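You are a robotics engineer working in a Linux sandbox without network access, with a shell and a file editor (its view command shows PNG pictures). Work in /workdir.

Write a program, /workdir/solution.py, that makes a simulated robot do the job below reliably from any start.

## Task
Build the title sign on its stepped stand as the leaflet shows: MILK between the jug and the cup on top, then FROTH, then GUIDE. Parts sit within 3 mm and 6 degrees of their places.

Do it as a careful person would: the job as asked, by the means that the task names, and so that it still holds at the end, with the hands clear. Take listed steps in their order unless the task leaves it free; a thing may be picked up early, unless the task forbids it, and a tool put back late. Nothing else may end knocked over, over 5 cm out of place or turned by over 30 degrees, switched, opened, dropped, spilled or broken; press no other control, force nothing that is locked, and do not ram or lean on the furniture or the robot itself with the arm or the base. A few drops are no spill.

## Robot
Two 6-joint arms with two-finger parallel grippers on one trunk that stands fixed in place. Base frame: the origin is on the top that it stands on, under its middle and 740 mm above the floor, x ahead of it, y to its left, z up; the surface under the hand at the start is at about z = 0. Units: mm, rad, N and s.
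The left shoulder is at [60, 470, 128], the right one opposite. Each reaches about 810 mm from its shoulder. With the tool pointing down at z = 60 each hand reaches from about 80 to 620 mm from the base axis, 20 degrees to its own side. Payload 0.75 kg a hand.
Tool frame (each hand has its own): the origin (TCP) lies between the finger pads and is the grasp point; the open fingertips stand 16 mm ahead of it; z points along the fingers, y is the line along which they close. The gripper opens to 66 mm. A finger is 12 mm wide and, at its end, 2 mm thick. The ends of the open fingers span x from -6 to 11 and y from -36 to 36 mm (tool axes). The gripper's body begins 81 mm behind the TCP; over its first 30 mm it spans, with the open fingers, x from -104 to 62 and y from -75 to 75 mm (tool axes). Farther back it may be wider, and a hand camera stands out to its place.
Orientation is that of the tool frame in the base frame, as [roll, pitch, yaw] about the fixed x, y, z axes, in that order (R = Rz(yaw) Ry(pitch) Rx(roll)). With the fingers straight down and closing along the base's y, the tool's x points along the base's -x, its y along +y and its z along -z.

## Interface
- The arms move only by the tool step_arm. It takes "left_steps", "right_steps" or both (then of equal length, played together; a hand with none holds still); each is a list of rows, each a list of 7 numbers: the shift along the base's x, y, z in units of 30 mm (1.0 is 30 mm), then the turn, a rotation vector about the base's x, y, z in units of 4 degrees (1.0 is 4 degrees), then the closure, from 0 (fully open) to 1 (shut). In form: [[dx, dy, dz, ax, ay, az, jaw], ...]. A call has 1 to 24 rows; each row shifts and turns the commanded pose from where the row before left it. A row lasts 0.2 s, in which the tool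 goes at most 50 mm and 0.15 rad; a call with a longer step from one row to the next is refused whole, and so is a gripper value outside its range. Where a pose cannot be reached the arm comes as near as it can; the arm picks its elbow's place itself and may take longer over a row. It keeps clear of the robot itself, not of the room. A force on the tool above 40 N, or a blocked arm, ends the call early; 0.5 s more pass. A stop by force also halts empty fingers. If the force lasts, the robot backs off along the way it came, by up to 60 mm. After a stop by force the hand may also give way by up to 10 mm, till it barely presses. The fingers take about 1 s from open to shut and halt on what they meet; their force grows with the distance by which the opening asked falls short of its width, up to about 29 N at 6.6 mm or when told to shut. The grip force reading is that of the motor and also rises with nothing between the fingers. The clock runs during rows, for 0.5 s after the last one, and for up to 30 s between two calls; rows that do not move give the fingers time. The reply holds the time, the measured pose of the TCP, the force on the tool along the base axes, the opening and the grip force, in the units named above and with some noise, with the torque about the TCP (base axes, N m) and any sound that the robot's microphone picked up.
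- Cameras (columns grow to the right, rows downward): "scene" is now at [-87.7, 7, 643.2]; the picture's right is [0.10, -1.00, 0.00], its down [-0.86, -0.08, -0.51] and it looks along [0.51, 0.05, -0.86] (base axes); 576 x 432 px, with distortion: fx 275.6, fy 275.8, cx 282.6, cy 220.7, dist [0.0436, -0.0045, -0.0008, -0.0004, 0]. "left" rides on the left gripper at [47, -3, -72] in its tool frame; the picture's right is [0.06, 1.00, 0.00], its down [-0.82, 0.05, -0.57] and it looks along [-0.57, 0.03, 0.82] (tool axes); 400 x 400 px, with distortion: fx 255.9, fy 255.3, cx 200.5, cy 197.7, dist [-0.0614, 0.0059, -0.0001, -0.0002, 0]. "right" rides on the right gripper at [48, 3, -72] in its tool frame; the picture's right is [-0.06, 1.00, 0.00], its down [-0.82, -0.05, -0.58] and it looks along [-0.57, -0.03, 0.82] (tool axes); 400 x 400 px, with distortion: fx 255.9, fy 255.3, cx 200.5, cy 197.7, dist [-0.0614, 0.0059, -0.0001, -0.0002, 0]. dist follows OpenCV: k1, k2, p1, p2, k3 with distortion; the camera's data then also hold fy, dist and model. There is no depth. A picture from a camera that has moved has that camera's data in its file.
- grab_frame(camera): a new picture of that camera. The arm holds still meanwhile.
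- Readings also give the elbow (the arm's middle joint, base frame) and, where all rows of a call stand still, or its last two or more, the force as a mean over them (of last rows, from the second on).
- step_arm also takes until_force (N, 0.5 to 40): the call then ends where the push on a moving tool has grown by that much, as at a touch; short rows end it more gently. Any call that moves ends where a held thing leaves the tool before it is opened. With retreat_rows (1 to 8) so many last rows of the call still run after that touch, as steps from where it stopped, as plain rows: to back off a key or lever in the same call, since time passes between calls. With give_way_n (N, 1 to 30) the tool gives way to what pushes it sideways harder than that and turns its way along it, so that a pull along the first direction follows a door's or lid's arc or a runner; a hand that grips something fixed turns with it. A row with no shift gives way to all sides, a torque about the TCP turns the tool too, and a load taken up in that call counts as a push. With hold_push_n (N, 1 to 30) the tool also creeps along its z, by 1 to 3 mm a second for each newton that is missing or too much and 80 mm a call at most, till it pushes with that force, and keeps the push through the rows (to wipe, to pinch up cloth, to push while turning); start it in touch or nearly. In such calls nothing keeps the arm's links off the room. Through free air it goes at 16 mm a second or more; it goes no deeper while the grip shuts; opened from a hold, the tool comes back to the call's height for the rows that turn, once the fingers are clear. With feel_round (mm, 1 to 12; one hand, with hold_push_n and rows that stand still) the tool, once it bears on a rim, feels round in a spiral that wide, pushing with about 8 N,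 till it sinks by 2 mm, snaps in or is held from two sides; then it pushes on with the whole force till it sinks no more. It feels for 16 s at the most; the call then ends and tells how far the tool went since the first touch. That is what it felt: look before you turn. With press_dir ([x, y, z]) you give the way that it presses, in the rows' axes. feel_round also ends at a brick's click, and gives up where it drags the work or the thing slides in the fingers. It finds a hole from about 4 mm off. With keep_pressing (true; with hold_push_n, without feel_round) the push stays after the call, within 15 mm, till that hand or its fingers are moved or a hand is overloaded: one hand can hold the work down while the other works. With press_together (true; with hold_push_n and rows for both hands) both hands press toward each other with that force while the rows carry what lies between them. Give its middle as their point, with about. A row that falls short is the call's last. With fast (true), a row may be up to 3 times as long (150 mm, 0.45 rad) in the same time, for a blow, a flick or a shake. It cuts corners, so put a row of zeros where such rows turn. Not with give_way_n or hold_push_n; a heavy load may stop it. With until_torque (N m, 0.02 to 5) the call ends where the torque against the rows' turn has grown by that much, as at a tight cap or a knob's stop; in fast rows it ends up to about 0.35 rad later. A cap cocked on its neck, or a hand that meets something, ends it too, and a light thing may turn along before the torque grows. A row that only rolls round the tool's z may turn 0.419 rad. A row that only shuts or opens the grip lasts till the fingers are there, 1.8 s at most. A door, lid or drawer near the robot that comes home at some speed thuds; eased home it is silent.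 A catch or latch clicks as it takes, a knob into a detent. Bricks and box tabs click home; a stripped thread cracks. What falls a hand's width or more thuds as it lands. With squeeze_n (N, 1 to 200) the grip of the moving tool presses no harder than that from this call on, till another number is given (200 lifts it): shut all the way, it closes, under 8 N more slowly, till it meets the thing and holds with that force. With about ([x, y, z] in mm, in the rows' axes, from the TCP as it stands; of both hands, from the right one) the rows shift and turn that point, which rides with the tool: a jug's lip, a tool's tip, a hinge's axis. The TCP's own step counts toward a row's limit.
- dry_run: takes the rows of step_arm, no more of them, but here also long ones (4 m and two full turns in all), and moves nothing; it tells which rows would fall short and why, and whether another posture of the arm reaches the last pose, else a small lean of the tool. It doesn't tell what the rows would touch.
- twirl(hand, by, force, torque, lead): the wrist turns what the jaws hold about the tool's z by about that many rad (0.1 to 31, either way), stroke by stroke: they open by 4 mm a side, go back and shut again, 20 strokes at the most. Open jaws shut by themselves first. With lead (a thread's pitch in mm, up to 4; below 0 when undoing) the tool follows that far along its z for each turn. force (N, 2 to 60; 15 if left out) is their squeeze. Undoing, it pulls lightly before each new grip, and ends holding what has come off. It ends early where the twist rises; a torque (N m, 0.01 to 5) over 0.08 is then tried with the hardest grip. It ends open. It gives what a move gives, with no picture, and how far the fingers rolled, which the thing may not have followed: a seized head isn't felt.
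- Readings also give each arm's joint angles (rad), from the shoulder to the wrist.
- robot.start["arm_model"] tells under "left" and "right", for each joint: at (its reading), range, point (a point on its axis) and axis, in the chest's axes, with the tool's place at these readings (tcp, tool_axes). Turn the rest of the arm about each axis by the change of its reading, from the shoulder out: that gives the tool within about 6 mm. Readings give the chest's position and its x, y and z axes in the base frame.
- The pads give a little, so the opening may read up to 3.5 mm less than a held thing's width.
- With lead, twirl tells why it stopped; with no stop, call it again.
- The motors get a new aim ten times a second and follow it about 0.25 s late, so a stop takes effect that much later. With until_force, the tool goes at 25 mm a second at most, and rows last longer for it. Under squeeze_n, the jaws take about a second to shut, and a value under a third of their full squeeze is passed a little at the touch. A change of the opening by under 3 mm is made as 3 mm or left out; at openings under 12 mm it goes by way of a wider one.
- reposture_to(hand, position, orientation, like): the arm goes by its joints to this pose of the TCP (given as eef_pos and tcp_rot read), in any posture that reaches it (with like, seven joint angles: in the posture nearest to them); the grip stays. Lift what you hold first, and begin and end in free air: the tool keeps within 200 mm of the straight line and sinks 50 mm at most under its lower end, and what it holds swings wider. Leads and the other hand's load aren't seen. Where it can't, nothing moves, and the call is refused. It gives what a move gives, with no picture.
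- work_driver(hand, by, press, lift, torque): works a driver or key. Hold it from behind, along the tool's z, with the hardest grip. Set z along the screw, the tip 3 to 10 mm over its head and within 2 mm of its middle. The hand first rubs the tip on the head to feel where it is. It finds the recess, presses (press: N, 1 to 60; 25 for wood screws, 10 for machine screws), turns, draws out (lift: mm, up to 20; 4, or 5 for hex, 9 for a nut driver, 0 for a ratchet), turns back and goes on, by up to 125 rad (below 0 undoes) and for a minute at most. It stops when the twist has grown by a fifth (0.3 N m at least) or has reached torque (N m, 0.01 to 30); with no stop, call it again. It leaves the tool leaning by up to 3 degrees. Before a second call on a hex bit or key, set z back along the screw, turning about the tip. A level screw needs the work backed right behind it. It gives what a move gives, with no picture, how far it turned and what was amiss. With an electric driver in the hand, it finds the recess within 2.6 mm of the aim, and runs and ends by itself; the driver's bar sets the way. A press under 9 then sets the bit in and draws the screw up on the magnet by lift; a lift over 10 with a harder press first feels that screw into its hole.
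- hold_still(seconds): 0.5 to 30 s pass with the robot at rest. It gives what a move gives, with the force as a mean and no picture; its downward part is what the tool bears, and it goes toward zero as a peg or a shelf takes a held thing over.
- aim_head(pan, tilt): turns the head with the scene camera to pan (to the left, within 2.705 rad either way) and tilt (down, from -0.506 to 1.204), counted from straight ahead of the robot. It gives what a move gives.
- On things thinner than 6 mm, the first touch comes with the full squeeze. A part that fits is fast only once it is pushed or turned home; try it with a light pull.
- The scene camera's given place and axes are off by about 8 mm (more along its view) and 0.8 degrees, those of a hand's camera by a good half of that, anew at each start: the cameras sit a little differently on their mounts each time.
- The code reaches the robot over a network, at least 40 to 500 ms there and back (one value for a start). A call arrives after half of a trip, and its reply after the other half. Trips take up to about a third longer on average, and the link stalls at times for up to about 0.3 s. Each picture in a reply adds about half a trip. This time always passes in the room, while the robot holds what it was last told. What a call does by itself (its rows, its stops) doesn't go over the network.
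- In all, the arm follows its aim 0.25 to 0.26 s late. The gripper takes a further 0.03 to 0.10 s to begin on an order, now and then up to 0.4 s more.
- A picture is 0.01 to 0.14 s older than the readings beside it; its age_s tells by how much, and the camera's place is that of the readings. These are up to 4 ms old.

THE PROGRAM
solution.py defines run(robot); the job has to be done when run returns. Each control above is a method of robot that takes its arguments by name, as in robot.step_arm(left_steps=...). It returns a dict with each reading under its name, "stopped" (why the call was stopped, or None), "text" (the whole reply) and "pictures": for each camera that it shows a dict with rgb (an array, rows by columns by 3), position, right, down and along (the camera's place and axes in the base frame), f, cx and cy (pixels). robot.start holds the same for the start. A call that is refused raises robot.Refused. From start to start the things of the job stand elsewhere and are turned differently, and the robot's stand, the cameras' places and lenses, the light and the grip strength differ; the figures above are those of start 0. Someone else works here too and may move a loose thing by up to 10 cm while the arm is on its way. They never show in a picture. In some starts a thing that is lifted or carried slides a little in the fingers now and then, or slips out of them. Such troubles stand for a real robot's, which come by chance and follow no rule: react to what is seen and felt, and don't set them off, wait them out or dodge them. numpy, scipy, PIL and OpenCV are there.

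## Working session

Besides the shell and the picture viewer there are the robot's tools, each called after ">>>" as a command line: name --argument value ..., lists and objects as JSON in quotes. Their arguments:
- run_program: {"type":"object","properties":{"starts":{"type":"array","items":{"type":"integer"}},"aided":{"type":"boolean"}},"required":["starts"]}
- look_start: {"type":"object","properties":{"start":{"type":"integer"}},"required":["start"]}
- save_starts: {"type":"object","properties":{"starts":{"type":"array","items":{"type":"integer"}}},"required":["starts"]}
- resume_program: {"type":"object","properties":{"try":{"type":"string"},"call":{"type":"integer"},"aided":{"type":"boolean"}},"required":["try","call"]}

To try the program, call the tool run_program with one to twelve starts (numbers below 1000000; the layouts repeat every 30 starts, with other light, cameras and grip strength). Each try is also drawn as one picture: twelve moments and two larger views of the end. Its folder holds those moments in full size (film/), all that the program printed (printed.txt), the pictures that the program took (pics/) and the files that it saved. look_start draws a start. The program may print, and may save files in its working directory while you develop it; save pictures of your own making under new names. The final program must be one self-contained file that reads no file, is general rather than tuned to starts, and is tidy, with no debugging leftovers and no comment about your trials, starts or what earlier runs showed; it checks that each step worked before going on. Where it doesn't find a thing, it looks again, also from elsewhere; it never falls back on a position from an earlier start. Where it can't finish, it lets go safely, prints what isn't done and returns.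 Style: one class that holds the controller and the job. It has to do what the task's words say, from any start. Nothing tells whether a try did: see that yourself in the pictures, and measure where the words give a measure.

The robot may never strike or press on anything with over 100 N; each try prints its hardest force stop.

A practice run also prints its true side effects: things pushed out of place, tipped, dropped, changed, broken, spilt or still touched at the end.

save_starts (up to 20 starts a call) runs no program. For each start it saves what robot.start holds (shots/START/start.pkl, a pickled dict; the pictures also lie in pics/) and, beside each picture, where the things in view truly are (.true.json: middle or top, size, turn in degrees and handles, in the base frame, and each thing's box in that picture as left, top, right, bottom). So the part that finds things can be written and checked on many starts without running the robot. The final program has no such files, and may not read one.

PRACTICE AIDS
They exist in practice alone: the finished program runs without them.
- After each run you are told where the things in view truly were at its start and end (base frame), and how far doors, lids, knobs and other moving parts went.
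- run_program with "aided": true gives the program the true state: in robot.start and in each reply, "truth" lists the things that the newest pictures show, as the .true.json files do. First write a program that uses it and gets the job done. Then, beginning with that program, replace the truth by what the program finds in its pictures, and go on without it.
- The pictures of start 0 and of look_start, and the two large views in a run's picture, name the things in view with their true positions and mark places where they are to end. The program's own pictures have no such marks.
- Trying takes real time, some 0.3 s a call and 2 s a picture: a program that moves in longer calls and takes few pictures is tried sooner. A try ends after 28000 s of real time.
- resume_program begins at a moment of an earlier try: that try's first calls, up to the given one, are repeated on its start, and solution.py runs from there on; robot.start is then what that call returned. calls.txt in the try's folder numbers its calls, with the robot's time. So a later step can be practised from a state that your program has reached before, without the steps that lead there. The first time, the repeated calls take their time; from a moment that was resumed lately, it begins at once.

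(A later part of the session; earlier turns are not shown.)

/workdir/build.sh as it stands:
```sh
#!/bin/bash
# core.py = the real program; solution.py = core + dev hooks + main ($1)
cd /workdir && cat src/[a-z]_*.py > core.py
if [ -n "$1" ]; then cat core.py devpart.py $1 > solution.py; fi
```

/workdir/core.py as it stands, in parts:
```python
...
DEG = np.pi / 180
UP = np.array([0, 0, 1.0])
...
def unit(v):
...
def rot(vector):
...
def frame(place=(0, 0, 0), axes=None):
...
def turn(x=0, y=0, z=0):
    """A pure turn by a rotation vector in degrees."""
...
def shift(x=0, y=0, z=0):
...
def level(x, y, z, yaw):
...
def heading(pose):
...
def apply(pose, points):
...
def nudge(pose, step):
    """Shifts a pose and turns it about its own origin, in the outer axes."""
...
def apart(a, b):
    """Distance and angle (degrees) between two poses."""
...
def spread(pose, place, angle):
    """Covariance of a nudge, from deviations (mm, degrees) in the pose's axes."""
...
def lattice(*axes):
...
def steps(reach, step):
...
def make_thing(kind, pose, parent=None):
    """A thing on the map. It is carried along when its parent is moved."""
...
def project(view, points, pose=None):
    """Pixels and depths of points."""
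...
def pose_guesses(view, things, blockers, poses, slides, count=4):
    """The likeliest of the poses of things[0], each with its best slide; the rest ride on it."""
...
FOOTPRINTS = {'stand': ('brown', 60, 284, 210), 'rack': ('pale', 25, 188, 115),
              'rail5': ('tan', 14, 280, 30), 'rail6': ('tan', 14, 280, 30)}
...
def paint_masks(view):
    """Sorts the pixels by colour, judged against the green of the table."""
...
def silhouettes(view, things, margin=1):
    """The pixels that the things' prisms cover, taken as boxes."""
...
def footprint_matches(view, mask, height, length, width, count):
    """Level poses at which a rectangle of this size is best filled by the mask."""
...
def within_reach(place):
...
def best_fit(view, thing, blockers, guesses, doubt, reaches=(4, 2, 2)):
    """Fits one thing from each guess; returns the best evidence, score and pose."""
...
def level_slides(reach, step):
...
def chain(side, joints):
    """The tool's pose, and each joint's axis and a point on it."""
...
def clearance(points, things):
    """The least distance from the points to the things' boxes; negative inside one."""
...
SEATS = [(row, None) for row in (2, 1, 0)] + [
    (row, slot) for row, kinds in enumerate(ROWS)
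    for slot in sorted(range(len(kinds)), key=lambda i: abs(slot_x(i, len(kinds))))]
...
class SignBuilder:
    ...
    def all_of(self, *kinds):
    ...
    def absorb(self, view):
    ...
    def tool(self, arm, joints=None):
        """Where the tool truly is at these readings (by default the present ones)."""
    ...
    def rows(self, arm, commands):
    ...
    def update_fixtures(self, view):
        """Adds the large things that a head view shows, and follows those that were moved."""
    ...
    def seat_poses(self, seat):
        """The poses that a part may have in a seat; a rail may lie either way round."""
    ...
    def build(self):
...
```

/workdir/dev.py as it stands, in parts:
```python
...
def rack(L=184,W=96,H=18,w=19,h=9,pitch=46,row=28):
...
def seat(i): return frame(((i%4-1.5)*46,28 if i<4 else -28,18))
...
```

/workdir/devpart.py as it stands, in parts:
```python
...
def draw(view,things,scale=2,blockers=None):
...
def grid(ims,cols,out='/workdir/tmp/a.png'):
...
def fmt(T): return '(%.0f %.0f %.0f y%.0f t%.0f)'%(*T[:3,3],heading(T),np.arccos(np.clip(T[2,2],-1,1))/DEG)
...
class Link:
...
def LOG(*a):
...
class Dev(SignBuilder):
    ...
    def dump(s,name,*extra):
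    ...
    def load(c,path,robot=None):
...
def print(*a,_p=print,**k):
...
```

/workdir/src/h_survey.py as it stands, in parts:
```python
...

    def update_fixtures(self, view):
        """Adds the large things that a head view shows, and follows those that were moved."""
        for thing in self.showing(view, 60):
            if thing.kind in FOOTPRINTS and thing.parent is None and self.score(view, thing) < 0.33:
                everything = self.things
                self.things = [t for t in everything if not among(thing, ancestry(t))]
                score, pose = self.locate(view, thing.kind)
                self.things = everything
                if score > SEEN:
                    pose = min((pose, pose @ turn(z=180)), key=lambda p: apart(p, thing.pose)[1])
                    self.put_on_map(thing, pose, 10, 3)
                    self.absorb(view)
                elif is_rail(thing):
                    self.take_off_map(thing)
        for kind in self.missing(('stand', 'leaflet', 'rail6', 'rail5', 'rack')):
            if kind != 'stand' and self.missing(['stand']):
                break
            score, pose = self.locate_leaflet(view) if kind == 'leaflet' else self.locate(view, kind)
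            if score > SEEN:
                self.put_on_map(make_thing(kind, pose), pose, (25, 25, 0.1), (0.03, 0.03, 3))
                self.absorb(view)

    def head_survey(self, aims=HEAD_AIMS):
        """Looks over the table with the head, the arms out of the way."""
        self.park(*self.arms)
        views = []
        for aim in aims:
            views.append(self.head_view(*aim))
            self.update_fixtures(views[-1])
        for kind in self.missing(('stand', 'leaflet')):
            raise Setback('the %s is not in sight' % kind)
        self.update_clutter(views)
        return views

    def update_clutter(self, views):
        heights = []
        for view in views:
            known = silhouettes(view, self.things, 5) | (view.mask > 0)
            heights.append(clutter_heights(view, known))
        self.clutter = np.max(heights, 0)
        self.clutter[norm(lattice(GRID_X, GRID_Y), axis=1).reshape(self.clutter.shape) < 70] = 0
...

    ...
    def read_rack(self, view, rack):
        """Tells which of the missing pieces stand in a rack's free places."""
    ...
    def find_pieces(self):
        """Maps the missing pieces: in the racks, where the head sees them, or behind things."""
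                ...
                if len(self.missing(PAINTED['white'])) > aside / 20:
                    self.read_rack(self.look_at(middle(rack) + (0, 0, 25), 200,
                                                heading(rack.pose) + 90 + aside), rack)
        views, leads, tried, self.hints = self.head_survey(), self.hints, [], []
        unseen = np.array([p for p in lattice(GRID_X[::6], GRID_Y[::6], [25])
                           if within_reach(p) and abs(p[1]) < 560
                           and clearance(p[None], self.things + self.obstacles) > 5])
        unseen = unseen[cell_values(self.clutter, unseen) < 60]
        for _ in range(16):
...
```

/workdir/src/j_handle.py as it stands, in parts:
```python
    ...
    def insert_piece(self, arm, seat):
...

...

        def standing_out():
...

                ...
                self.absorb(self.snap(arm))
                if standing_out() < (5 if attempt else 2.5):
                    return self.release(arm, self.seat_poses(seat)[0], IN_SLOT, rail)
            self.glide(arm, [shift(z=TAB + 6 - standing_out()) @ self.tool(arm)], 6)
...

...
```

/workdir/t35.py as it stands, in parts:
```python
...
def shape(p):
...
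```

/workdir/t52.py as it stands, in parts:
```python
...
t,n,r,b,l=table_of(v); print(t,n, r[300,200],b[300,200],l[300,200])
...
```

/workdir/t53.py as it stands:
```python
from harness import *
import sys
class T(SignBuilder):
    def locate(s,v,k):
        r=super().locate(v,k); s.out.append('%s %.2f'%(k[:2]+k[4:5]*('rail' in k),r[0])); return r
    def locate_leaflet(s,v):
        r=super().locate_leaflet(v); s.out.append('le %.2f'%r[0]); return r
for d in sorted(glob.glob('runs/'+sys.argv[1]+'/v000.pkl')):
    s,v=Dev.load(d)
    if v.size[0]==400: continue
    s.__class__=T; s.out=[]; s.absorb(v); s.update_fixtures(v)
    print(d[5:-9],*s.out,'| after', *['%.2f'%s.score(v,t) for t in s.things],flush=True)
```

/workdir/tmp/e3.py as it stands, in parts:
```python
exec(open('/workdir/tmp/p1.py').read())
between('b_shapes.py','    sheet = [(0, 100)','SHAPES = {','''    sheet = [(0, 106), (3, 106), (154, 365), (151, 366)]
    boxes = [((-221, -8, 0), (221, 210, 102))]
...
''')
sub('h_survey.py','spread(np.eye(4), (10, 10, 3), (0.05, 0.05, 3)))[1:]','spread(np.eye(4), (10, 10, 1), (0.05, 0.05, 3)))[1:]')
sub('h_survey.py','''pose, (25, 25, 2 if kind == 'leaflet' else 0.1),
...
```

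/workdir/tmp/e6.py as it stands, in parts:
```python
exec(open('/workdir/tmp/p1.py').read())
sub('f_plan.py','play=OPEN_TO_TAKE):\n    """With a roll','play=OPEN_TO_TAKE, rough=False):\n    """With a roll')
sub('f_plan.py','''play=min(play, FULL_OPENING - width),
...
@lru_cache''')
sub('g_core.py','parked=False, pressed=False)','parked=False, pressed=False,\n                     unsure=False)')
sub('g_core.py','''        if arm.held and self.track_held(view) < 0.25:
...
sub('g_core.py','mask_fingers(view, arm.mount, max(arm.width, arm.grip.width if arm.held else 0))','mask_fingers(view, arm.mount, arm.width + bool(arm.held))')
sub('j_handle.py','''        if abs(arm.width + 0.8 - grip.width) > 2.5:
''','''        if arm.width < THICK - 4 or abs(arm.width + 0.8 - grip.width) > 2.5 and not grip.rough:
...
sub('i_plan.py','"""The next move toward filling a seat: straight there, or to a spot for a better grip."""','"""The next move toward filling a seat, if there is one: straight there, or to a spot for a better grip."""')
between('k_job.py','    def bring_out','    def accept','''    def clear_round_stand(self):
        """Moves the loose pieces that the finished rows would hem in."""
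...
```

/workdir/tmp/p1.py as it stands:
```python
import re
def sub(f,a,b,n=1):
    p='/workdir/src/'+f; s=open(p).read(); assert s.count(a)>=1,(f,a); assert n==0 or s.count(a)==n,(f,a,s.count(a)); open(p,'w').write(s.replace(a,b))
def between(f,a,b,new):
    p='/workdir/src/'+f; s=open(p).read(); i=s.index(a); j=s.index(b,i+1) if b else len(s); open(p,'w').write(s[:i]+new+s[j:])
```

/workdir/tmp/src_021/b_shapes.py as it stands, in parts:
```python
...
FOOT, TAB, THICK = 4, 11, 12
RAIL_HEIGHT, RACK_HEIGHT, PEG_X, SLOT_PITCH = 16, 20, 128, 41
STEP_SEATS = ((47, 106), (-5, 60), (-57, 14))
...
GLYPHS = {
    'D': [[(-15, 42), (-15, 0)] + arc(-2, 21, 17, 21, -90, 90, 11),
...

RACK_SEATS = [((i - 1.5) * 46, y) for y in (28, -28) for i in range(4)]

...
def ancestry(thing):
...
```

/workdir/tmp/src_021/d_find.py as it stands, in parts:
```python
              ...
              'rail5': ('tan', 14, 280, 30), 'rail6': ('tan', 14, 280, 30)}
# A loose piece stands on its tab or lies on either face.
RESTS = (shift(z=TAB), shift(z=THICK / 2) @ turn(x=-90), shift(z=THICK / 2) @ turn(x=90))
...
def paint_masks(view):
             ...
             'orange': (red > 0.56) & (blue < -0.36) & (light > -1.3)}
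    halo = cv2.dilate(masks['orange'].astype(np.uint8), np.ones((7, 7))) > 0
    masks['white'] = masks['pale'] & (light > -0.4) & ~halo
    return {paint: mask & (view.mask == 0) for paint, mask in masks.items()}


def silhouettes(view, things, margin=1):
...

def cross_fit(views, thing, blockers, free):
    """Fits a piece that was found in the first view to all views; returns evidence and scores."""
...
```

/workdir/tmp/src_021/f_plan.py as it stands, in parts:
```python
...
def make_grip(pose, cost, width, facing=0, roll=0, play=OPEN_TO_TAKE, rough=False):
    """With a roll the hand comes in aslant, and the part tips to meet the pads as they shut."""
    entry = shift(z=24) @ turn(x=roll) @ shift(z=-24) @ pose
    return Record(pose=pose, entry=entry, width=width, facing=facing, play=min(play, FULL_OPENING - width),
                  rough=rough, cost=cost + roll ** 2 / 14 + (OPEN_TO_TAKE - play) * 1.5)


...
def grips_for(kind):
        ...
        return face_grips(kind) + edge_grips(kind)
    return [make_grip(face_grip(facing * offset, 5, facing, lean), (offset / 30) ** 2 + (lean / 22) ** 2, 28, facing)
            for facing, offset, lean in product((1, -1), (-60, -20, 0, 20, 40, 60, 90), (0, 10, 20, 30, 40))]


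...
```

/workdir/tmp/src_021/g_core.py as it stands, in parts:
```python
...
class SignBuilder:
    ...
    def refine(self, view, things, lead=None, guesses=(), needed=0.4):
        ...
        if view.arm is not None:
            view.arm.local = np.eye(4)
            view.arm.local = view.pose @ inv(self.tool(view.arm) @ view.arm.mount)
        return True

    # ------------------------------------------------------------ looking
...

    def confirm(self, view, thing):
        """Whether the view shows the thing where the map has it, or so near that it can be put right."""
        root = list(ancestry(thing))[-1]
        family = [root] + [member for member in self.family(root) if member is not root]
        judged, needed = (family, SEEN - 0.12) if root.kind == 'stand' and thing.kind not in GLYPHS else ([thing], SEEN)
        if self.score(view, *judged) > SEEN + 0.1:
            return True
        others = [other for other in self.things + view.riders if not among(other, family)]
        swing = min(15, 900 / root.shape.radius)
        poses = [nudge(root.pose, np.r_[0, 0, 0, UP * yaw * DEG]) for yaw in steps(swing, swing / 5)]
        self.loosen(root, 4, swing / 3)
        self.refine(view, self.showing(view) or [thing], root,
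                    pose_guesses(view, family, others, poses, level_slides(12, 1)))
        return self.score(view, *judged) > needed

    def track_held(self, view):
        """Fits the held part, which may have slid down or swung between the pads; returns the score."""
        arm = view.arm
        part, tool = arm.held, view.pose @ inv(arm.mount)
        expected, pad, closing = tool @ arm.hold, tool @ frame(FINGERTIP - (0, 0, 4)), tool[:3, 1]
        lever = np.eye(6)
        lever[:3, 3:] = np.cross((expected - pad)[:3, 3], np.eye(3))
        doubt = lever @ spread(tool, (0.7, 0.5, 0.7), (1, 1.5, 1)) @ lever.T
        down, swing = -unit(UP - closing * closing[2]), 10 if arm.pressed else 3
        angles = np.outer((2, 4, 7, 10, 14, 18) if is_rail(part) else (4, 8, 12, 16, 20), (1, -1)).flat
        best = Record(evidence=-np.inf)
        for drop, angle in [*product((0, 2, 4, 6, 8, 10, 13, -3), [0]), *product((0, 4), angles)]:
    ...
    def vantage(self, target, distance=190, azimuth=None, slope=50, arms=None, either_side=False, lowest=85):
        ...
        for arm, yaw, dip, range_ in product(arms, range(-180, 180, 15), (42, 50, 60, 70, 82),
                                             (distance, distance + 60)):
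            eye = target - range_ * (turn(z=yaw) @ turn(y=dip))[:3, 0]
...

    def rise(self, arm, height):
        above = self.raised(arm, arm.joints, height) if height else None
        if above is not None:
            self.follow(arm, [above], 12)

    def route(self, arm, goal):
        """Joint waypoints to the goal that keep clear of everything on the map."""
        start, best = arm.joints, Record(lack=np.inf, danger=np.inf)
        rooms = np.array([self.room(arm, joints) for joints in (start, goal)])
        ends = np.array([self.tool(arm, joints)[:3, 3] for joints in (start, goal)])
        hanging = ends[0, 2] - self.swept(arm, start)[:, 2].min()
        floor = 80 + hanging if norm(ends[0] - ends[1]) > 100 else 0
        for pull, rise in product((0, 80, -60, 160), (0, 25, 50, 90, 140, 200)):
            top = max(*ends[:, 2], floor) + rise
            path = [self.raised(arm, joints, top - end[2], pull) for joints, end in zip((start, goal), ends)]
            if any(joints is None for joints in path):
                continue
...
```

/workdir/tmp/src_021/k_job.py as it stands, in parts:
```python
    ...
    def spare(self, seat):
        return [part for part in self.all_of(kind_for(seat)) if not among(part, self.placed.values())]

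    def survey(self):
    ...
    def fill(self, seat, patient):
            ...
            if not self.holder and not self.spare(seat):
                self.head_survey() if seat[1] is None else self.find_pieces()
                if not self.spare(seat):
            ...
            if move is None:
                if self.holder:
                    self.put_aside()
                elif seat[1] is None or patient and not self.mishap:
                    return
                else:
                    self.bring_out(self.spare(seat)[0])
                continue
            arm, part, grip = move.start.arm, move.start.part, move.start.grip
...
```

View /workdir/tmp/a.png

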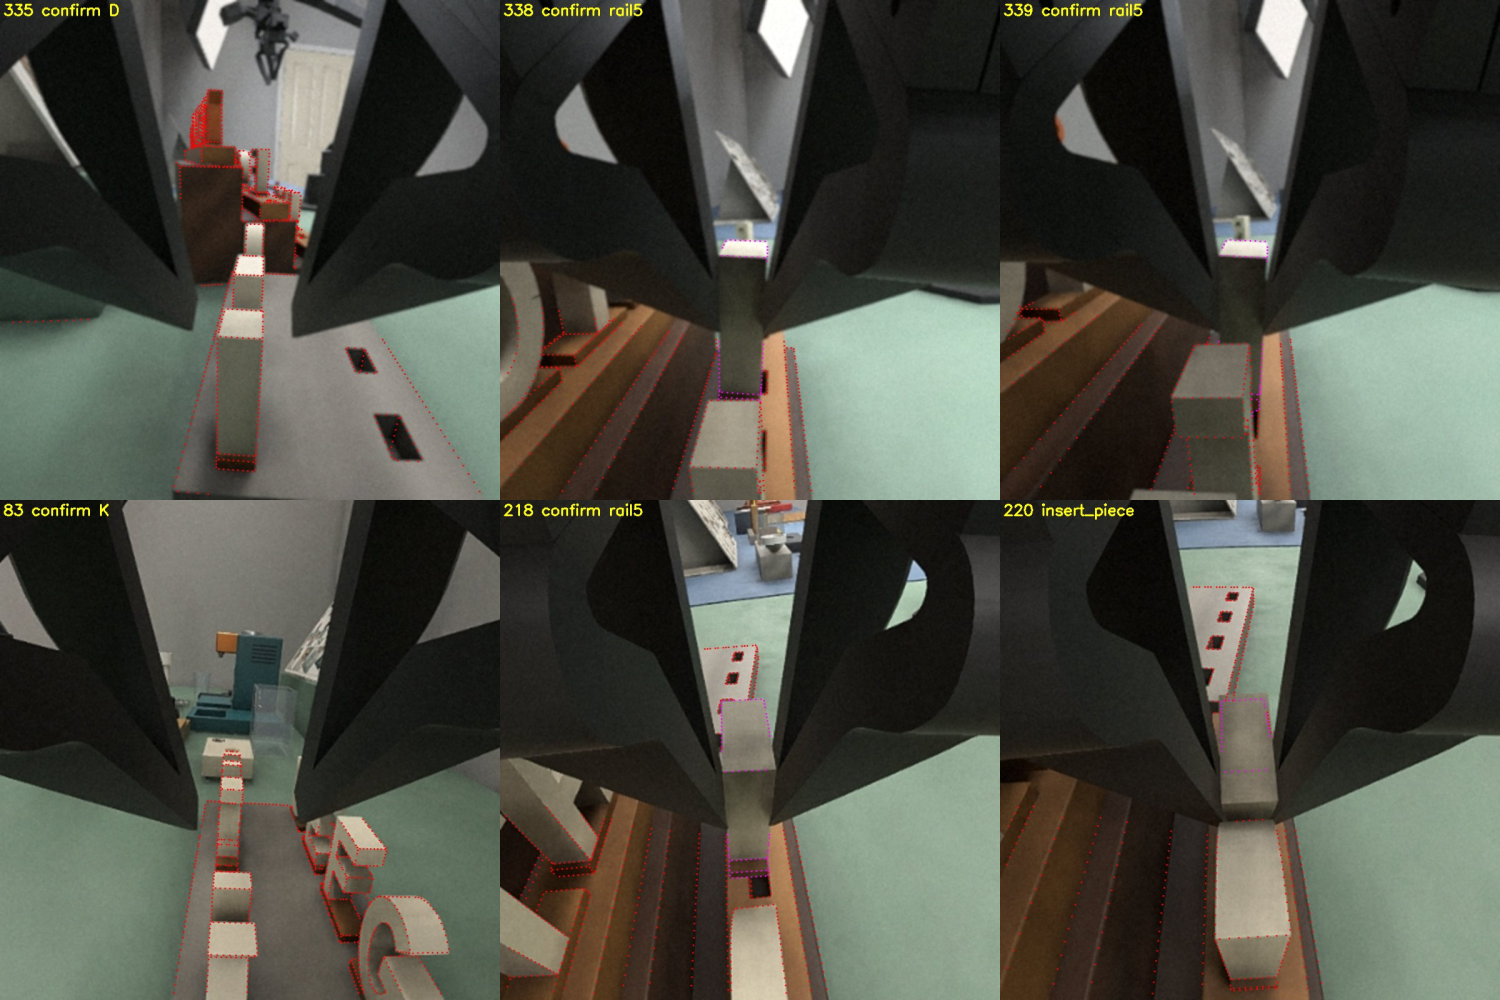

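```bash
cd /workdir && cat > t54.py <<'E'
from harness import *
import sys
for d in sorted(glob.glob('runs/'+sys.argv[1])):
    try: full=Dev.load(d+'/v008.pkl')[0]
    except Exception: continue
    racks=full.all_of('rack'); out=[]
    if len(racks)<2: continue
    for i in range(3):
        s,v=Dev.load(d+'/v%03d.pkl'%i)
        if v.size[0]==400: break
        s.__class__=SignBuilder; s.absorb(v); s.update_fixtures(v)
        s.things=[t for t in s.things if t.kind!='rack']
        paint,*size=FOOTPRINTS['rack']; mask=paint_masks(v)[paint]&~silhouettes(v,s.things); best=[0,0,0]
        for pose in footprint_matches(v,mask,*size,12):
            if not within_reach(pose[:3,3]): continue
            t=make_thing('rack',pose)
            g=pose_guesses(v,[t],s.things,[pose@turn(z=a) for a in steps(9,1.5)],level_slides(40,2.5),3)
            _,sc,P=best_fit(v,t,s.things,g,spread(np.eye(4),(8,8,.3),(.05,.05,3)))
            k=[j for j,r in enumerate(racks) if apart(r.pose,P)[0]<20]
            k=k[0] if k else 2; best[k]=max(best[k],sc)
        out.append(best)
    if out: print(d[5:],np.array(out).T.round(2).tolist(),flush=True)
E
(python t54.py '021_*' > tmp/o1.txt &  python t54.py '0[12][08]_*' > tmp/o2.txt; wait); cat tmp/o1.txt tmp/o2.txt; grep -h 'confirm rail' runs/02[01]_*/log.txt runs/018*/log.txt | awk '$3==$7 || 1' > /dev/null; for f in runs/021_*/log.txt runs/020_*/log.txt; do grep -A6 'take rail' $f | grep 'confirm rail' ; done | awk '{print $5}' | sort | uniq -c | tr '\n' ' '
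```

```text
021_start14 [[0.61, 0.62, 0.66], [0.55, 0.54, 0.56], [0.24, 0.09, 0.25]]
021_start15 [[0.66, 0.66, 0.69], [0.65, 0.66, 0.64], [0.31, 0.09, 0.35]]
021_start16 [[0.63, 0.6, 0.65], [0.68, 0.71, 0.72], [0.32, 0.06, 0.3]]
021_start18 [[0.61, 0.58, 0.59], [0.63, 0.65, 0.65], [0.27, 0.07, 0.4]]
021_start19 [[0.69, 0.67, 0.73], [0.45, 0.63, 0.38], [0.33, 0.23, 0.27]]
021_start20 [[0.65, 0.63, 0.68], [0.57, 0.6, 0.6], [0.38, 0.17, 0.41]]
021_start21 [[0.63, 0.62, 0.63], [0.59, 0.6, 0.0], [0.3, 0.06, 0.35]]
021_start22 [[0.66, 0.66, 0.0], [0.64, 0.62, 0.61], [0.28, 0.11, 0.31]]
021_start25 [[0.66, 0.65, 0.65], [0.47, 0.58, 0.49], [0.28, 0.13, 0.26]]
021_start26 [[0.72, 0.73, 0.0], [0.62, 0.65, 0.58], [0.24, 0.09, 0.61]]
018_start0 [[0.65, 0.61, 0.6], [0.61, 0.64, 0.63], [0.26, 0.1, 0.28]]
018_start1 [[0.71, 0.68, 0.72], [0.64, 0.63, 0.59], [0.38, 0.4, 0.41]]
018_start10 [[0.54, 0.55, 0.7], [0.56, 0.49, 0.59], [0.53, 0.55, 0.31]]
018_start11 [[0.64, 0.63, 0.69], [0.57, 0.56, 0.56], [0.22, 0.08, 0.25]]
018_start12 [[0.64, 0.63, 0.68], [0.61, 0.61, 0.6], [0.34, 0.26, 0.39]]
018_start2 [[0.69, 0.68, 0.71], [0.5, 0.64, 0.5], [0.26, 0.09, 0.28]]
018_start23 [[0.7, 0.7, 0.0], [0.61, 0.59, 0.59], [0.26, 0.07, 0.32]]
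018_start24 [[0.66, 0.69, 0.68], [0.41, 0.52, 0.62], [0.3, 0.24, 0.35]]
018_start27 [[0.67, 0.48, 0.69], [0.47, 0.62, 0.64], [0.25, 0.14, 0.26]]
018_start28 [[0.68, 0.67, 0.66], [0.45, 0.41, 0.48], [0.34, 0.13, 0.32]]
018_start4 [[0.7, 0.69, 0.73], [0.68, 0.68, 0.57], [0.34, 0.09, 0.34]]
018_start7 [[0.69, 0.66, 0.0], [0.6, 0.58, 0.59], [0.34, 0.19, 0.3]]
020_start1001 [[0.68, 0.67, 0.75], [0.61, 0.57, 0.59], [0.23, 0.12, 0.27]]
020_start1021 [[0.65, 0.66, 0.71], [0.45, 0.6, 0.42], [0.36, 0.34, 0.33]]
020_start1034 [[0.68, 0.65, 0.73], [0.57, 0.54, 0.61], [0.24, 0.16, 0.28]]
020_start1035 [[0.68, 0.64, 0.68], [0.65, 0.65, 0.49], [0.32, 0.06, 0.32]]
020_start1036 [[0.68, 0.7, 0.0], [0.64, 0.61, 0.64], [0.32, 0.07, 0.36]]
020_start1037 [[0.67, 0.68, 0.68], [0.62, 0.63, 0.66], [0.26, 0.07, 0.3]]
020_start13 [[0.62, 0.61, 0.58], [0.66, 0.69, 0.69], [0.29, 0.08, 0.29]]
020_start3 [[0.67, 0.71, 0.7], [0.58, 0.56, 0.54], [0.25, 0.07, 0.23]]
020_start5 [[0.69, 0.69, 0.7], [0.56, 0.58, 0.59], [0.31, 0.23, 0.28]]
020_start6 [[0.66, 0.66, 0.68], [0.62, 0.66, 0.47], [0.26, 0.14, 0.23]]
020_start8 [[0.67, 0.71, 0.0], [0.64, 0.62, 0.65], [0.28, 0.05, 0.31]]
020_start9 [[0.71, 0.66, 0.71], [0.6, 0.61, 0.44], [0.29, 0.09, 0.3]]
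      1 0.01       1 0.11       1 0.12       1 0.59       1 0.60       1 0.69       3 0.71       4 0.72       6 0.73       5 0.74       6 0.75      16 0.76       5 0.77       9 0.78      11 0.79      12 0.80       9 0.81      18 0.82       6 0.83       8 0.84       7 0.85       3 0.86       6 0.87       5 0.88       1 0.90 
```

```bash
cd /workdir && python - <<'E'
exec(open('/workdir/tmp/p1.py').read())
# --- nearly straight arm
sub('g_core.py',"""    def rise(self, arm, height):
        above = self.raised(arm, arm.joints, height) if height else None
        if above is not None:
            self.follow(arm, [above], 12)
""","""    def rise(self, arm, height):
        above = self.raised(arm, arm.joints, height) if height and arm.joints[2] > 0.3 else None
        if above is not None:
            self.follow(arm, [above], 12)

    def bend(self, arm):
        \"\"\"Draws a nearly straight arm in by its joints, since along a line its elbow could flip.\"\"\"
        joints = self.raised(arm, arm.joints, 30, 60)
        if joints is None:
            raise Setback('the arm cannot be drawn in')
        pose = chain(arm.side, joints)[0]
        self.read(arm, self.robot.reposture_to(
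            hand=arm.name, position=pose[:3, 3].tolist(), like=np.insert(joints, 2, 0).tolist(),
            orientation=Rotation.from_matrix(pose[:3, :3]).as_euler('xyz').tolist()))
        arm.command, arm.aim = joints, arm.joints
""")
sub('g_core.py',"""        arm.local = np.eye(4)
        goal = self.joints(arm, pose)
""","""        if arm.joints[2] < 0.42:
            self.bend(arm)
        arm.local = np.eye(4)
        goal = self.joints(arm, pose)
""")
sub('k_job.py',"""                return True
            except Setback as setback:""","""                return True
            except (Setback, self.robot.Refused) as setback:""")
# --- vantage
sub('g_core.py',"(distance, distance + 60)):","(distance, distance + 60, distance + 140)):")
# --- halo
sub('d_find.py',"""    halo = cv2.dilate(masks['orange'].astype(np.uint8), np.ones((7, 7))) > 0
    masks['white'] = masks['pale'] & (light > -0.4) & ~halo
""","""    masks['white'] = masks['pale'] & (light > -0.4)
    for paint, halo in (('orange', 7), ('tan', 5)):
        masks['white'] &= cv2.dilate(masks[paint].astype(np.uint8), np.ones((halo, halo))) == 0
""")
# --- insert: sideways check
sub('j_handle.py',"""                if standing_out() < (5 if attempt else 2.5):
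""","""                aside = norm(self.offset(arm, self.seat_poses(seat)[0])[:2, 3])
                if standing_out() < (5 if attempt else 2.5) and aside < 5:
""")
# --- confirm with look-alike poses
between('g_core.py',"    def confirm(self, view, thing):","    def track_held(",'''    def confirm(self, view, thing):
        """Whether the view shows the thing where the map has it, or so near that it can be put right."""
        root = list(ancestry(thing))[-1]
        family = [root] + [member for member in self.family(root) if member is not root]
        judged, needed = (family, SEEN - 0.12) if root.kind == 'stand' and thing.kind not in GLYPHS else ([thing], SEEN)
        if self.score(view, *judged) < SEEN + 0.1:
            others = [other for other in self.things + view.riders if not among(other, family)]
            swing = min(15, 900 / root.shape.radius)
            poses = [nudge(root.pose, np.r_[0, 0, 0, UP * yaw * DEG]) for yaw in steps(swing, swing / 5)]
            self.loosen(root, 4, swing / 3)
            self.refine(view, self.showing(view) or [thing], root,
                        pose_guesses(view, family, others, poses, level_slides(12, 1)))
        return not self.correct_by_slots(view, root) and self.score(view, *judged) > needed

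    def correct_by_slots(self, view, root):
        """Puts a rail or rack right that the map has whole slots off; tells whether it was."""
        pitch = RACK_PITCH if root.kind == 'rack' else SLOT_PITCH * is_rail(root)
        poses, scores = [root.pose @ shift(x=count * pitch) for count in (0, 1, -1, 2, -2) if pitch], []
        for pose in poses:
            self.carry(root, pose)
            scores.append(self.score(view, *self.family(root)) + 0.06 * (not scores))
        if poses:
            self.carry(root, poses[np.argmax(scores)])
        return bool(poses) and np.argmax(scores) > 0

''')
sub('b_shapes.py',"RAIL_HEIGHT, RACK_HEIGHT, PEG_X, SLOT_PITCH = 16, 20, 128, 41","RAIL_HEIGHT, RACK_HEIGHT, PEG_X, SLOT_PITCH, RACK_PITCH = 16, 20, 128, 41, 46")
sub('b_shapes.py',"((i - 1.5) * 46, y)","((i - 1.5) * RACK_PITCH, y)")
# --- fixtures
between('h_survey.py',"    def update_fixtures(self, view):","    def update_clutter(",'''    def update_fixtures(self, view):
        """Adds the large things that a head view shows, and follows those that were moved."""
        for thing in self.showing(view, 60):
            before = self.score(view, thing)
            if thing.kind in FOOTPRINTS and thing.parent is None and before < SEEN + 0.2 * is_rail(thing):
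                everything = self.things
                self.things = [t for t in everything if not among(thing, ancestry(t))]
                score, pose = self.locate(view, thing.kind)
                self.things = everything
                if score > max(LEAST_MATCH[thing.kind], before + 0.12):
                    pose = min((pose, pose @ turn(z=180)), key=lambda p: apart(p, thing.pose)[1])
                    self.put_on_map(thing, pose, 10, 3)
                    self.absorb(view)
                elif is_rail(thing) and before < 0.33:
                    self.take_off_map(thing)
        for kind in self.missing(LEAST_MATCH):
            if kind != 'stand' and self.missing(['stand']):
                break
            score, pose = self.locate_leaflet(view) if kind == 'leaflet' else self.locate(view, kind)
            if score > LEAST_MATCH[kind]:
                self.put_on_map(make_thing(kind, pose), pose, (25, 25, 0.1), (0.03, 0.03, 3))
                self.absorb(view)

    def head_survey(self):
        """Looks over the table with the head, the arms out of the way; it aims anew while a large thing is missing."""
        self.park(*self.arms)
        views, aside = [], (0, 0.25, -0.25)[self.failures['survey'] % 3]
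        for pan, tilt in HEAD_AIMS:
            views.append(self.head_view(pan + aside, tilt))
            self.update_fixtures(views[-1])
        self.failures['survey'] = self.failures['survey'] + 1 if self.missing(LEAST_MATCH) else 0
        for kind in self.missing(('stand', 'leaflet')):
            raise Setback('the %s is not in sight' % kind)
        self.update_clutter(views)
        return views

    def find_rails(self):
        """Surveys the table, and maps any rail that has fallen on to the stand or a rack."""
        views = self.head_survey()
        for kind in self.missing(('rail6', 'rail5')):
            _, score, pose = max((fallen_rail(view, kind, self.things) for view in views), key=lambda match: match[0])
            if score > SEEN:
                rail = self.put_on_map(make_thing(kind, pose), pose, (10, 10, 10), (10, 3, 3))
                for aside in (-50, 50):
                    view = self.look_at(middle(rail), 240, heading(pose) + 90 + aside, 60, either_side=True)
                    self.confirm(view, rail)
                if self.score(view, rail) < SEEN:
                    self.take_off_map(rail)

''')
sub('d_find.py',"# A loose piece stands on its tab","LEAST_MATCH = {'stand': 0.35, 'leaflet': 0.5, 'rail6': 0.6, 'rail5': 0.6, 'rack': 0.43}\n# A loose piece stands on its tab")
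sub('d_find.py',"def cross_fit(",'''def fallen_rail(view, kind, things):
    """Fits a rail that lies at any height and slant; returns the evidence, score and pose."""
    rail, guesses = make_thing(kind, np.eye(4)), []
    mask = paint_masks(view)['tan'] & ~silhouettes(view, [thing for thing in things if is_rail(thing)])
    for height in (30, 75, 120):
        for flat in footprint_matches(view, mask, height, 260, 24, 4):
            centre = flat[:3, 3] + height * UP
            hinge, poses = unit(np.cross(flat[:3, 0], centre - view.pose[:3, 3])), []
            for slant, yaw, roll in product(steps(40, 10), steps(2, 2), (-60, -30, 0, 30, 60, 90)):
                along = rot(UP * yaw * DEG) @ rot(hinge * slant * DEG) @ flat[:3, 0]
                across = unit(np.cross(UP, along))
                poses.append(frame(centre, np.c_[along, across, np.cross(along, across)])
                             @ turn(x=roll) @ frame(-rail.shape.middle))
            if within_reach(centre):
                slides = lattice(steps(40, 4), steps(15, 2.5), [0]) @ flat[:3, :3].T
                guesses += pose_guesses(view, [rail], [], poses, slides, 8)
    return best_fit(view, rail, things, guesses, spread(np.eye(4), 15, 8), (5, 3, 2, 2))


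def cross_fit(''')
sub('k_job.py',"""        return [part for part in self.all_of(kind_for(seat)) if not among(part, self.placed.values())]
""","""        \"\"\"The parts that could fill a seat; one that lies on the stand has to go first.\"\"\"
        parts = [part for part in self.all_of(kind_for(seat)) if not among(part, self.placed.values())]
        return [part for part in parts if clearance(apply(part.pose, part.shape.points), [self.stand]) < 3] or parts
""")
sub('k_job.py',"self.head_survey() if seat[1] is None else self.find_pieces()","self.find_rails() if seat[1] is None else self.find_pieces()")
sub('k_job.py',"""        self.head_survey()
        if self.holder:
            self.holder.pressed = True
            self.look(self.holder)
""","""        if self.holder:
            self.head_survey()
            self.holder.pressed = True
            self.look(self.holder)
        else:
            self.find_rails() if self.mishap else self.head_survey()
""")
sub('h_survey.py',"""                    self.read_rack(self.look_at(middle(rack) + (0, 0, 25), 200,
                                                heading(rack.pose) + 90 + aside), rack)
""","""                    view = self.look_at(middle(rack) + (0, 0, 25), 200, heading(rack.pose) + 90 + aside)
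                    self.read_rack(view, rack)
                    if aside and self.score(view, *self.family(rack)) < 0.3:
                        self.take_off_map(rack)
""")
sub('f_plan.py',"""    return [make_grip(face_grip(facing * offset, 5, facing, lean), (offset / 30) ** 2 + (lean / 22) ** 2, 28, facing)
            for facing, offset, lean in product((1, -1), (-60, -20, 0, 20, 40, 60, 90), (0, 10, 20, 30, 40))]
""","""    return [make_grip(face_grip(facing * offset, 5 + 2 * (play < OPEN_TO_TAKE), facing, lean),
                      (offset / 30) ** 2 + (lean / 22) ** 2, 28, facing, roll, play)
            for facing, offset, lean in product((1, -1), (-60, -20, 0, 20, 40, 60, 90), (0, 10, 20, 30, 40))
            for roll, play in ((0, OPEN_TO_TAKE), (0, OPEN_TO_LEAVE), (12, OPEN_TO_LEAVE), (-12, OPEN_TO_LEAVE))]
""")
sub('f_plan.py',"""    entry = shift(z=24) @ turn(x=roll) @ shift(z=-24) @ pose
""","""    pivot = shift(z=24 if width == THICK else 8)
    entry = pivot @ turn(x=roll) @ inv(pivot) @ pose
""")
E
./build.sh main_full.py && python -c "import solution" && cat > t55.py <<'E'
from harness import *
import sys,time
for i in (40,41,42):
    s,v=Dev.load('runs/021_start16/v%03d.pkl'%i); s.__class__=SignBuilder; s.absorb(v); t=time.time()
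    e,sc,P=fallen_rail(v,'rail5',s.things); print(i,'%.0f %.2f'%(e,sc),fmt(P),time.time()-t)
s,v=Dev.load('runs/021_start16/v032.pkl'); s.__class__=SignBuilder; s.absorb(v); r=s.spare((1,None))[0]; print(fmt(r.pose),s.confirm(v,r),fmt(r.pose),s.score(v,r))
E
python t55.py; python t53.py '021_start17'; python t53.py '018_start10'; python t53.py '018_start28'
```

```text
40 48 0.75 (343 -38 115 y-119 t48) 6.122206211090088
41 39 0.70 (371 -48 72 y-103 t52) 3.5697011947631836
42 61 0.76 (335 -26 118 y-113 t52) 5.886390447616577
(111 -0 0 y90 t0) False (101 -52 0 y90 t0) 0.7893062570277428
021_start17 st 0.48 le 0.76 ra6 0.85 ra5 0.79 ra5 0.89 ra 0.64 ra 0.56 | after 0.77 0.76 0.85 0.78 0.90 0.65 0.56
018_start10 st 0.49 le 0.75 ra6 0.87 ra5 0.84 ra5 0.83 ra 0.65 ra 0.51 | after 0.79 0.77 0.86 0.85 0.83 0.65 0.51
018_start28 st 0.74 le 0.83 ra6 0.87 ra5 0.89 ra5 0.82 ra 0.68 ra 0.45 | after 0.78 0.83 0.87 0.89 0.83 0.68 0.60
```

```bash
cd /workdir && cat > t55.py <<'E'
from harness import *
import sys,time
ims=[]
for i in (40,41,42):
    s,v=Dev.load('runs/021_start16/v%03d.pkl'%i); s.__class__=SignBuilder; s.absorb(v); t=time.time()
    r=make_thing('rail5',level(382,-50,60,89)); print('true',best_fit(v,r,s.things,[r.pose],spread(np.eye(4),3,1))[:2],fmt(r.pose))
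    mask = paint_masks(v)['tan'] & ~silhouettes(v, [thing for thing in s.things if is_rail(thing)])
    for h in (30,75,120): print(h,[fmt(p) for p in footprint_matches(v,mask,h,260,24,4)])
    e,sc,P=fallen_rail(v,'rail5',s.things); print(i,'%.0f %.2f'%(e,sc),fmt(P),time.time()-t)
    r.pose=P; im=draw(v,[r],4,s.things+[r]); c=(project(v,middle(r))[0]*4).astype(int); ims.append(im[c[1]-200:c[1]+200,c[0]-260:c[0]+260])
grid(ims,3)
E
python t55.py
```

```text
true (np.float64(54.03353854348176), np.float64(0.7664333700245195)) (383 -49 61 y89 t0)
30 ['(420 -36 0 y-93 t0)', '(-136 308 0 y-75 t0)', '(-112 296 0 y-90 t0)', '(-148 276 0 y-90 t0)']
75 ['(384 -36 0 y-93 t0)', '(-148 320 0 y-81 t0)', '(-116 244 0 y-69 t0)', '(-108 280 0 y-90 t0)']
120 ['(348 -44 0 y-93 t0)', '(-140 296 0 y-78 t0)', '(-156 276 0 y-93 t0)', '(-104 220 0 y-63 t0)']
40 48 0.75 (343 -38 115 y-119 t48) 8.118197917938232
true (np.float64(74.0291905867889), np.float64(0.8617255806845443)) (382 -49 61 y89 t0)
30 ['(420 -68 0 y-93 t0)', '(-156 -672 0 y-87 t0)', '(428 116 0 y-93 t0)']
75 ['(384 -40 0 y-93 t0)', '(-156 -672 0 y-90 t0)']
120 ['(-152 -620 0 y-90 t0)', '(344 -48 0 y-93 t0)']
41 39 0.70 (371 -48 72 y-103 t52) 5.60181736946106
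true (np.float64(76.35811132351822), np.float64(0.8348427562778843)) (383 -49 61 y89 t0)
30 ['(420 -72 0 y-93 t0)', '(-144 340 0 y-78 t0)', '(-108 264 0 y-66 t0)', '(-148 264 0 y-90 t0)']
75 ['(384 -60 0 y-93 t0)', '(-148 340 0 y-81 t0)', '(-116 264 0 y-69 t0)', '(272 444 0 y-78 t0)']
120 ['(344 -40 0 y-93 t0)', '(-148 328 0 y-81 t0)', '(-116 252 0 y-69 t0)', '(228 508 0 y-81 t0)']
42 61 0.76 (335 -26 118 y-113 t52) 8.003713846206665
```

View /workdir/tmp/a.png

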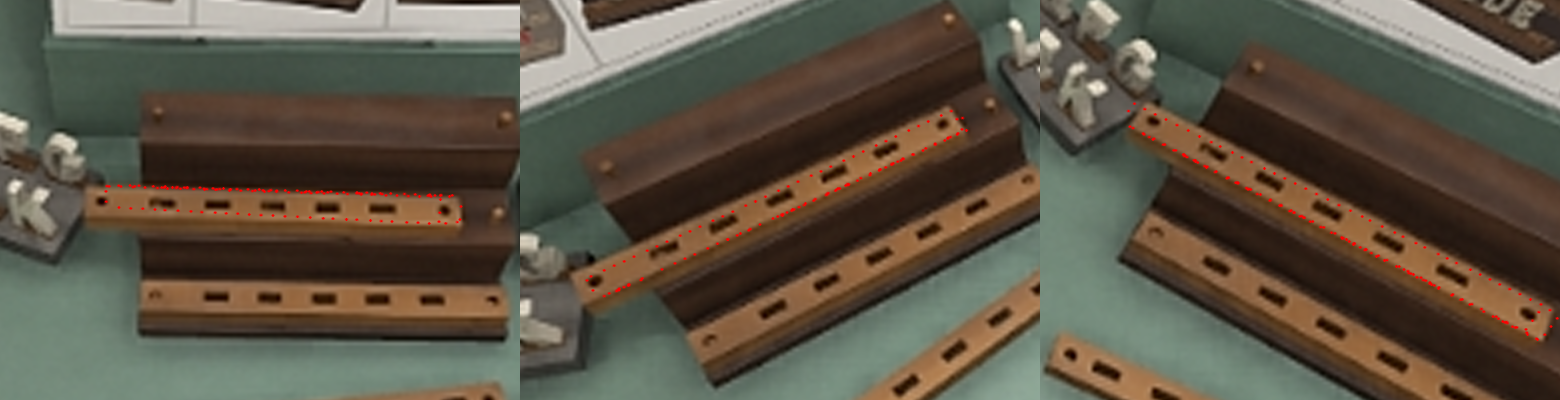

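```bash
cd /workdir && python - <<'E'
exec(open('/workdir/tmp/p1.py').read())
between('d_find.py',"def fallen_rail(","def cross_fit(",'''def fallen_rail(view, kind, things):
    """Fits a rail that lies at any height and slant; returns the evidence, score and pose."""
    rail, guesses = make_thing(kind, np.eye(4)), []
    mask = paint_masks(view)['tan'] & ~silhouettes(view, [thing for thing in things if is_rail(thing)])
    flats = [shift(z=height) @ flat for height in (30, 75, 120)
             for flat in footprint_matches(view, mask, height, 260, 24, 6) if flat[0, 3] > 0]
    for flat, roll in product(flats, range(-60, 91, 30)):
        hinge, poses = unit(np.cross(flat[:3, 0], (flat - view.pose)[:3, 3])), []
        for slant, yaw in product(steps(32, 8), steps(3, 1.5)):
            along = rot(UP * yaw * DEG) @ rot(hinge * slant * DEG) @ flat[:3, 0]
            across = unit(np.cross(UP, along))
            poses.append(frame(flat[:3, 3], np.c_[along, across, np.cross(along, across)])
                         @ turn(x=roll) @ frame(-rail.shape.middle))
        slides = lattice(steps(39, 3), steps(15, 2.5), [0]) @ flat[:3, :3].T
        guesses += pose_guesses(view, [rail], [], poses, slides, 3)
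    return best_fit(view, rail, things, guesses, spread(np.eye(4), 15, 8), (5, 3, 2, 2))


''')
E
./build.sh main_full.py; python t55.py | grep -v '^[0-9]* \['
```

```text
true (np.float64(54.03353854348176), np.float64(0.7664333700245195)) (383 -49 61 y89 t0)
40 56 0.77 (381 -48 63 y-90 t1) 12.258553743362427
true (np.float64(74.0291905867889), np.float64(0.8617255806845443)) (382 -49 61 y89 t0)
41 75 0.86 (381 -49 63 y-90 t1) 7.889982461929321
true (np.float64(76.35811132351822), np.float64(0.8348427562778843)) (383 -49 61 y89 t0)
42 79 0.85 (380 -48 64 y-90 t1) 9.84847640991211
```

```bash
cd /workdir && for f in runs/01[68]_*/log.txt runs/02*_start?/log.txt runs/02*_start??/log.txt; do if grep -q 'slipped' $f; then echo == $f; grep -B5 -A1 'slipped' $f | cut -c1-160; fi; done; for f in runs/02*_start?/log.txt runs/02*_start??/log.txt; do echo $f $(grep -c PLAN $f) $(grep 'held ' $f | tr -d '[]' | awk '{ if (($3*$3+$5*$5)>6) printf "%d:(%.0f %.0f) ", NR,$3,$5}'); done
```

```text
== runs/016_start11/log.txt
  view 115 h head_survey c506 t627 sc 0.69 [-0.1 -0.  -0.3 -0.  -0.   0. ] low:
  view 116 h head_survey c508 t629 sc 0.65 [-0.1  0.1  0.2 -0.   0.1 -0. ] low: leaflet 0.47/325
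  view 117 h head_survey c510 t632 sc 0.67 [ 0.1 -0.4  0.3  0.1 -0.1  0.1] low:
PLAN c510 t632 (1, 2) O right final cost 0.0 f1 lean 10 at [ 6.  0. 33.] cpu 0.0
STOP call 511 stopped in row 15 (right hand): the held thing left the tool; the commanded pose is now the measured one
PRINT Setback: the part slipped out of the fingers
  view 118 h head_survey c515 t643 sc 0.69 [-0.  -0.1 -0.3 -0.  -0.   0. ] low:
== runs/018_start28/log.txt
     confirm rail6 0.83 -> 0.83 own 0.83
     settle [0.  0.2 3.8] 0
     settle [-0.3 -0.7  0.6] 1
     shut 27.1
STOP call 109 stopped in row 7 (right hand): the held thing left the tool; the commanded pose is now the measured one
PRINT Setback: the part slipped out of the fingers
  view 38 h head_survey c113 t240 sc 0.72 [-0.2  0.1  0.2 -0.   0.  -0. ] low:
== runs/020_start5/log.txt
     confirm rail5 0.80 -> 0.80 own 0.80
     settle [-0.8 -1.1 -0.2] 1
     settle [ 0.8 -0.3 -0.7] 2
     shut 27.1
STOP call 97 stopped in row 7 (right hand): the held thing left the tool; the commanded pose is now the measured one
PRINT Setback: the part slipped out of the fingers
  view 36 h head_survey c101 t266 sc 0.78 [-0.1  0.  -0.3 -0.  -0.   0. ] low:
== runs/021_start18/log.txt
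     confirm rail5 0.76 -> 0.76 own 0.76
     settle [-0.8  0.7  2.9] 0
     settle [-0.   0.8  0.4] 1
     shut 27.0
STOP call 66 stopped in row 7 (right hand): the held thing left the tool; the commanded pose is now the measured one
PRINT Setback: the part slipped out of the fingers
  view 21 h head_survey c70 t153 sc 0.80 [ 0.1  0.2  0.1 -0.  -0.  -0. ] low:
== runs/021_start19/log.txt
     confirm rail5 0.74 -> 0.74 own 0.74
     settle [-0.   0.6  0.3] 1
     settle [ 0.1 -0.1 -1.1] 1
     shut 27.0
STOP call 114 stopped in row 6 (right hand): the held thing left the tool; the commanded pose is now the measured one
PRINT Setback: the part slipped out of the fingers
  view 37 h head_survey c118 t260 sc 0.75 [ 0.1 -0.  -0.2 -0.   0.  -0. ] low:
runs/020_start3/log.txt 22 18:(-1 -3) 48:(-1 -2)
runs/020_start5/log.txt 24 1:(97 0) 14:(-0 -5)
runs/020_start6/log.txt 23
runs/020_start8/log.txt 25 69:(-2 0) 86:(-4 -1)
runs/020_start9/log.txt 24
runs/021_start5/log.txt 0
runs/020_start13/log.txt 26 62:(1 -4) 73:(2 -2) 76:(-2 -5) 86:(8 4) 97:(3 1)
runs/021_start14/log.txt 20
runs/021_start15/log.txt 21 59:(-0 -3)
runs/021_start16/log.txt 17 33:(-2 -4) 49:(2 -2) 56:(-2 -1)
runs/021_start17/log.txt 0
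runs/021_start18/log.txt 24 1:(66 0) 22:(-0 -4) 40:(-1 -4) 58:(-1 -4)
runs/021_start19/log.txt 30 6:(114 0) 22:(-1 -4) 41:(0 -4) 44:(-1 -4) 48:(1 -2) 70:(2 -2)
runs/021_start20/log.txt 20 12:(-0 -4) 19:(-2 -2) 27:(0 -2) 40:(3 -1)
runs/021_start21/log.txt 22 8:(-0 -4) 44:(-1 -3) 46:(2 1) 59:(-3 0) 68:(3 -1)
runs/021_start22/log.txt 20
runs/021_start25/log.txt 21 79:(2 1)
runs/021_start26/log.txt 23
```

```bash
cd /workdir && cat > main_inject.py <<'E'
START=int(os.getcwd().split('start')[-1]) if 'start' in os.getcwd() else 0
class Dropper(Dev):
    """opens the fingers at a random moment of a carry"""
    victim=None; carrying=False
    def send(s,arm,commands):
        if s.robot.time>2700: raise KeyboardInterrupt
        if s.victim and arm.held and len(commands)>2 and s.carrying:
            if s.victim[0]==0:
                k=max(1,int(len(commands)*s.victim[1])); s.victim=None; super().send(arm,commands[:k]); o=arm.opening; arm.opening=min(66,arm.width+12)
                s.robot.step_arm(**{arm.name+'_steps':s.rows(arm,[arm.command]*3)}); arm.opening=o; kind=arm.held.kind
                r=s.robot.hold_still(seconds=.5); T=r.get('truth',[]); T=T.get('things',[]) if isinstance(T,dict) else T
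                LOG('PRINT Setback: INJECTED',kind,fmt(s.tool(arm)@arm.hold)); return super().send(arm,[arm.command])
            s.victim[0]-=1
        super().send(arm,commands)
    def set_jaws(s,arm,o):
        s.carrying=o==0; super().set_jaws(arm,o)
    def fill(s,seat,patient):
        if seat in s.drops: s.victim=s.drops.pop(seat)
        return super().fill(seat,patient)
def run(robot):
    s=Dropper(Link(robot)); rs=np.random.RandomState(START); s.drops={}
    s.drops[SEATS[rs.randint(3)]]=[[1,rs.uniform(.75,1)],[2,rs.uniform(.2,.8)]][rs.randint(2)]
    for i in rs.choice(range(3,19),2,replace=False): s.drops[SEATS[i]]=[[0,rs.uniform(.6,1)],[0,1],[1,rs.uniform(.1,1)],[2,rs.uniform(.2,1)]][rs.randint(4)]
    try: s.build()
    except BaseException: print(traceback.format_exc()[-500:])
    s.dump('end'); print('t',s.robot.time,'calls',s.robot.calls,'views',s.n,'cpu %.0f'%time.process_time())
E
./build.sh main_inject.py && python -c "import solution" && cp -r src tmp/src_022 && python t22.py 20 5 29 2>&1 | tail -30
```

```text
20 37s relays 2 rail5>l14 cup? H>l16 D=l9 E=r13
5 39s relays 5 rail5>l12 I>l17 K>l16 H>l16 D=l12 E>l16
29 32s relays 2 K>l17 jug>r16 cup?
```

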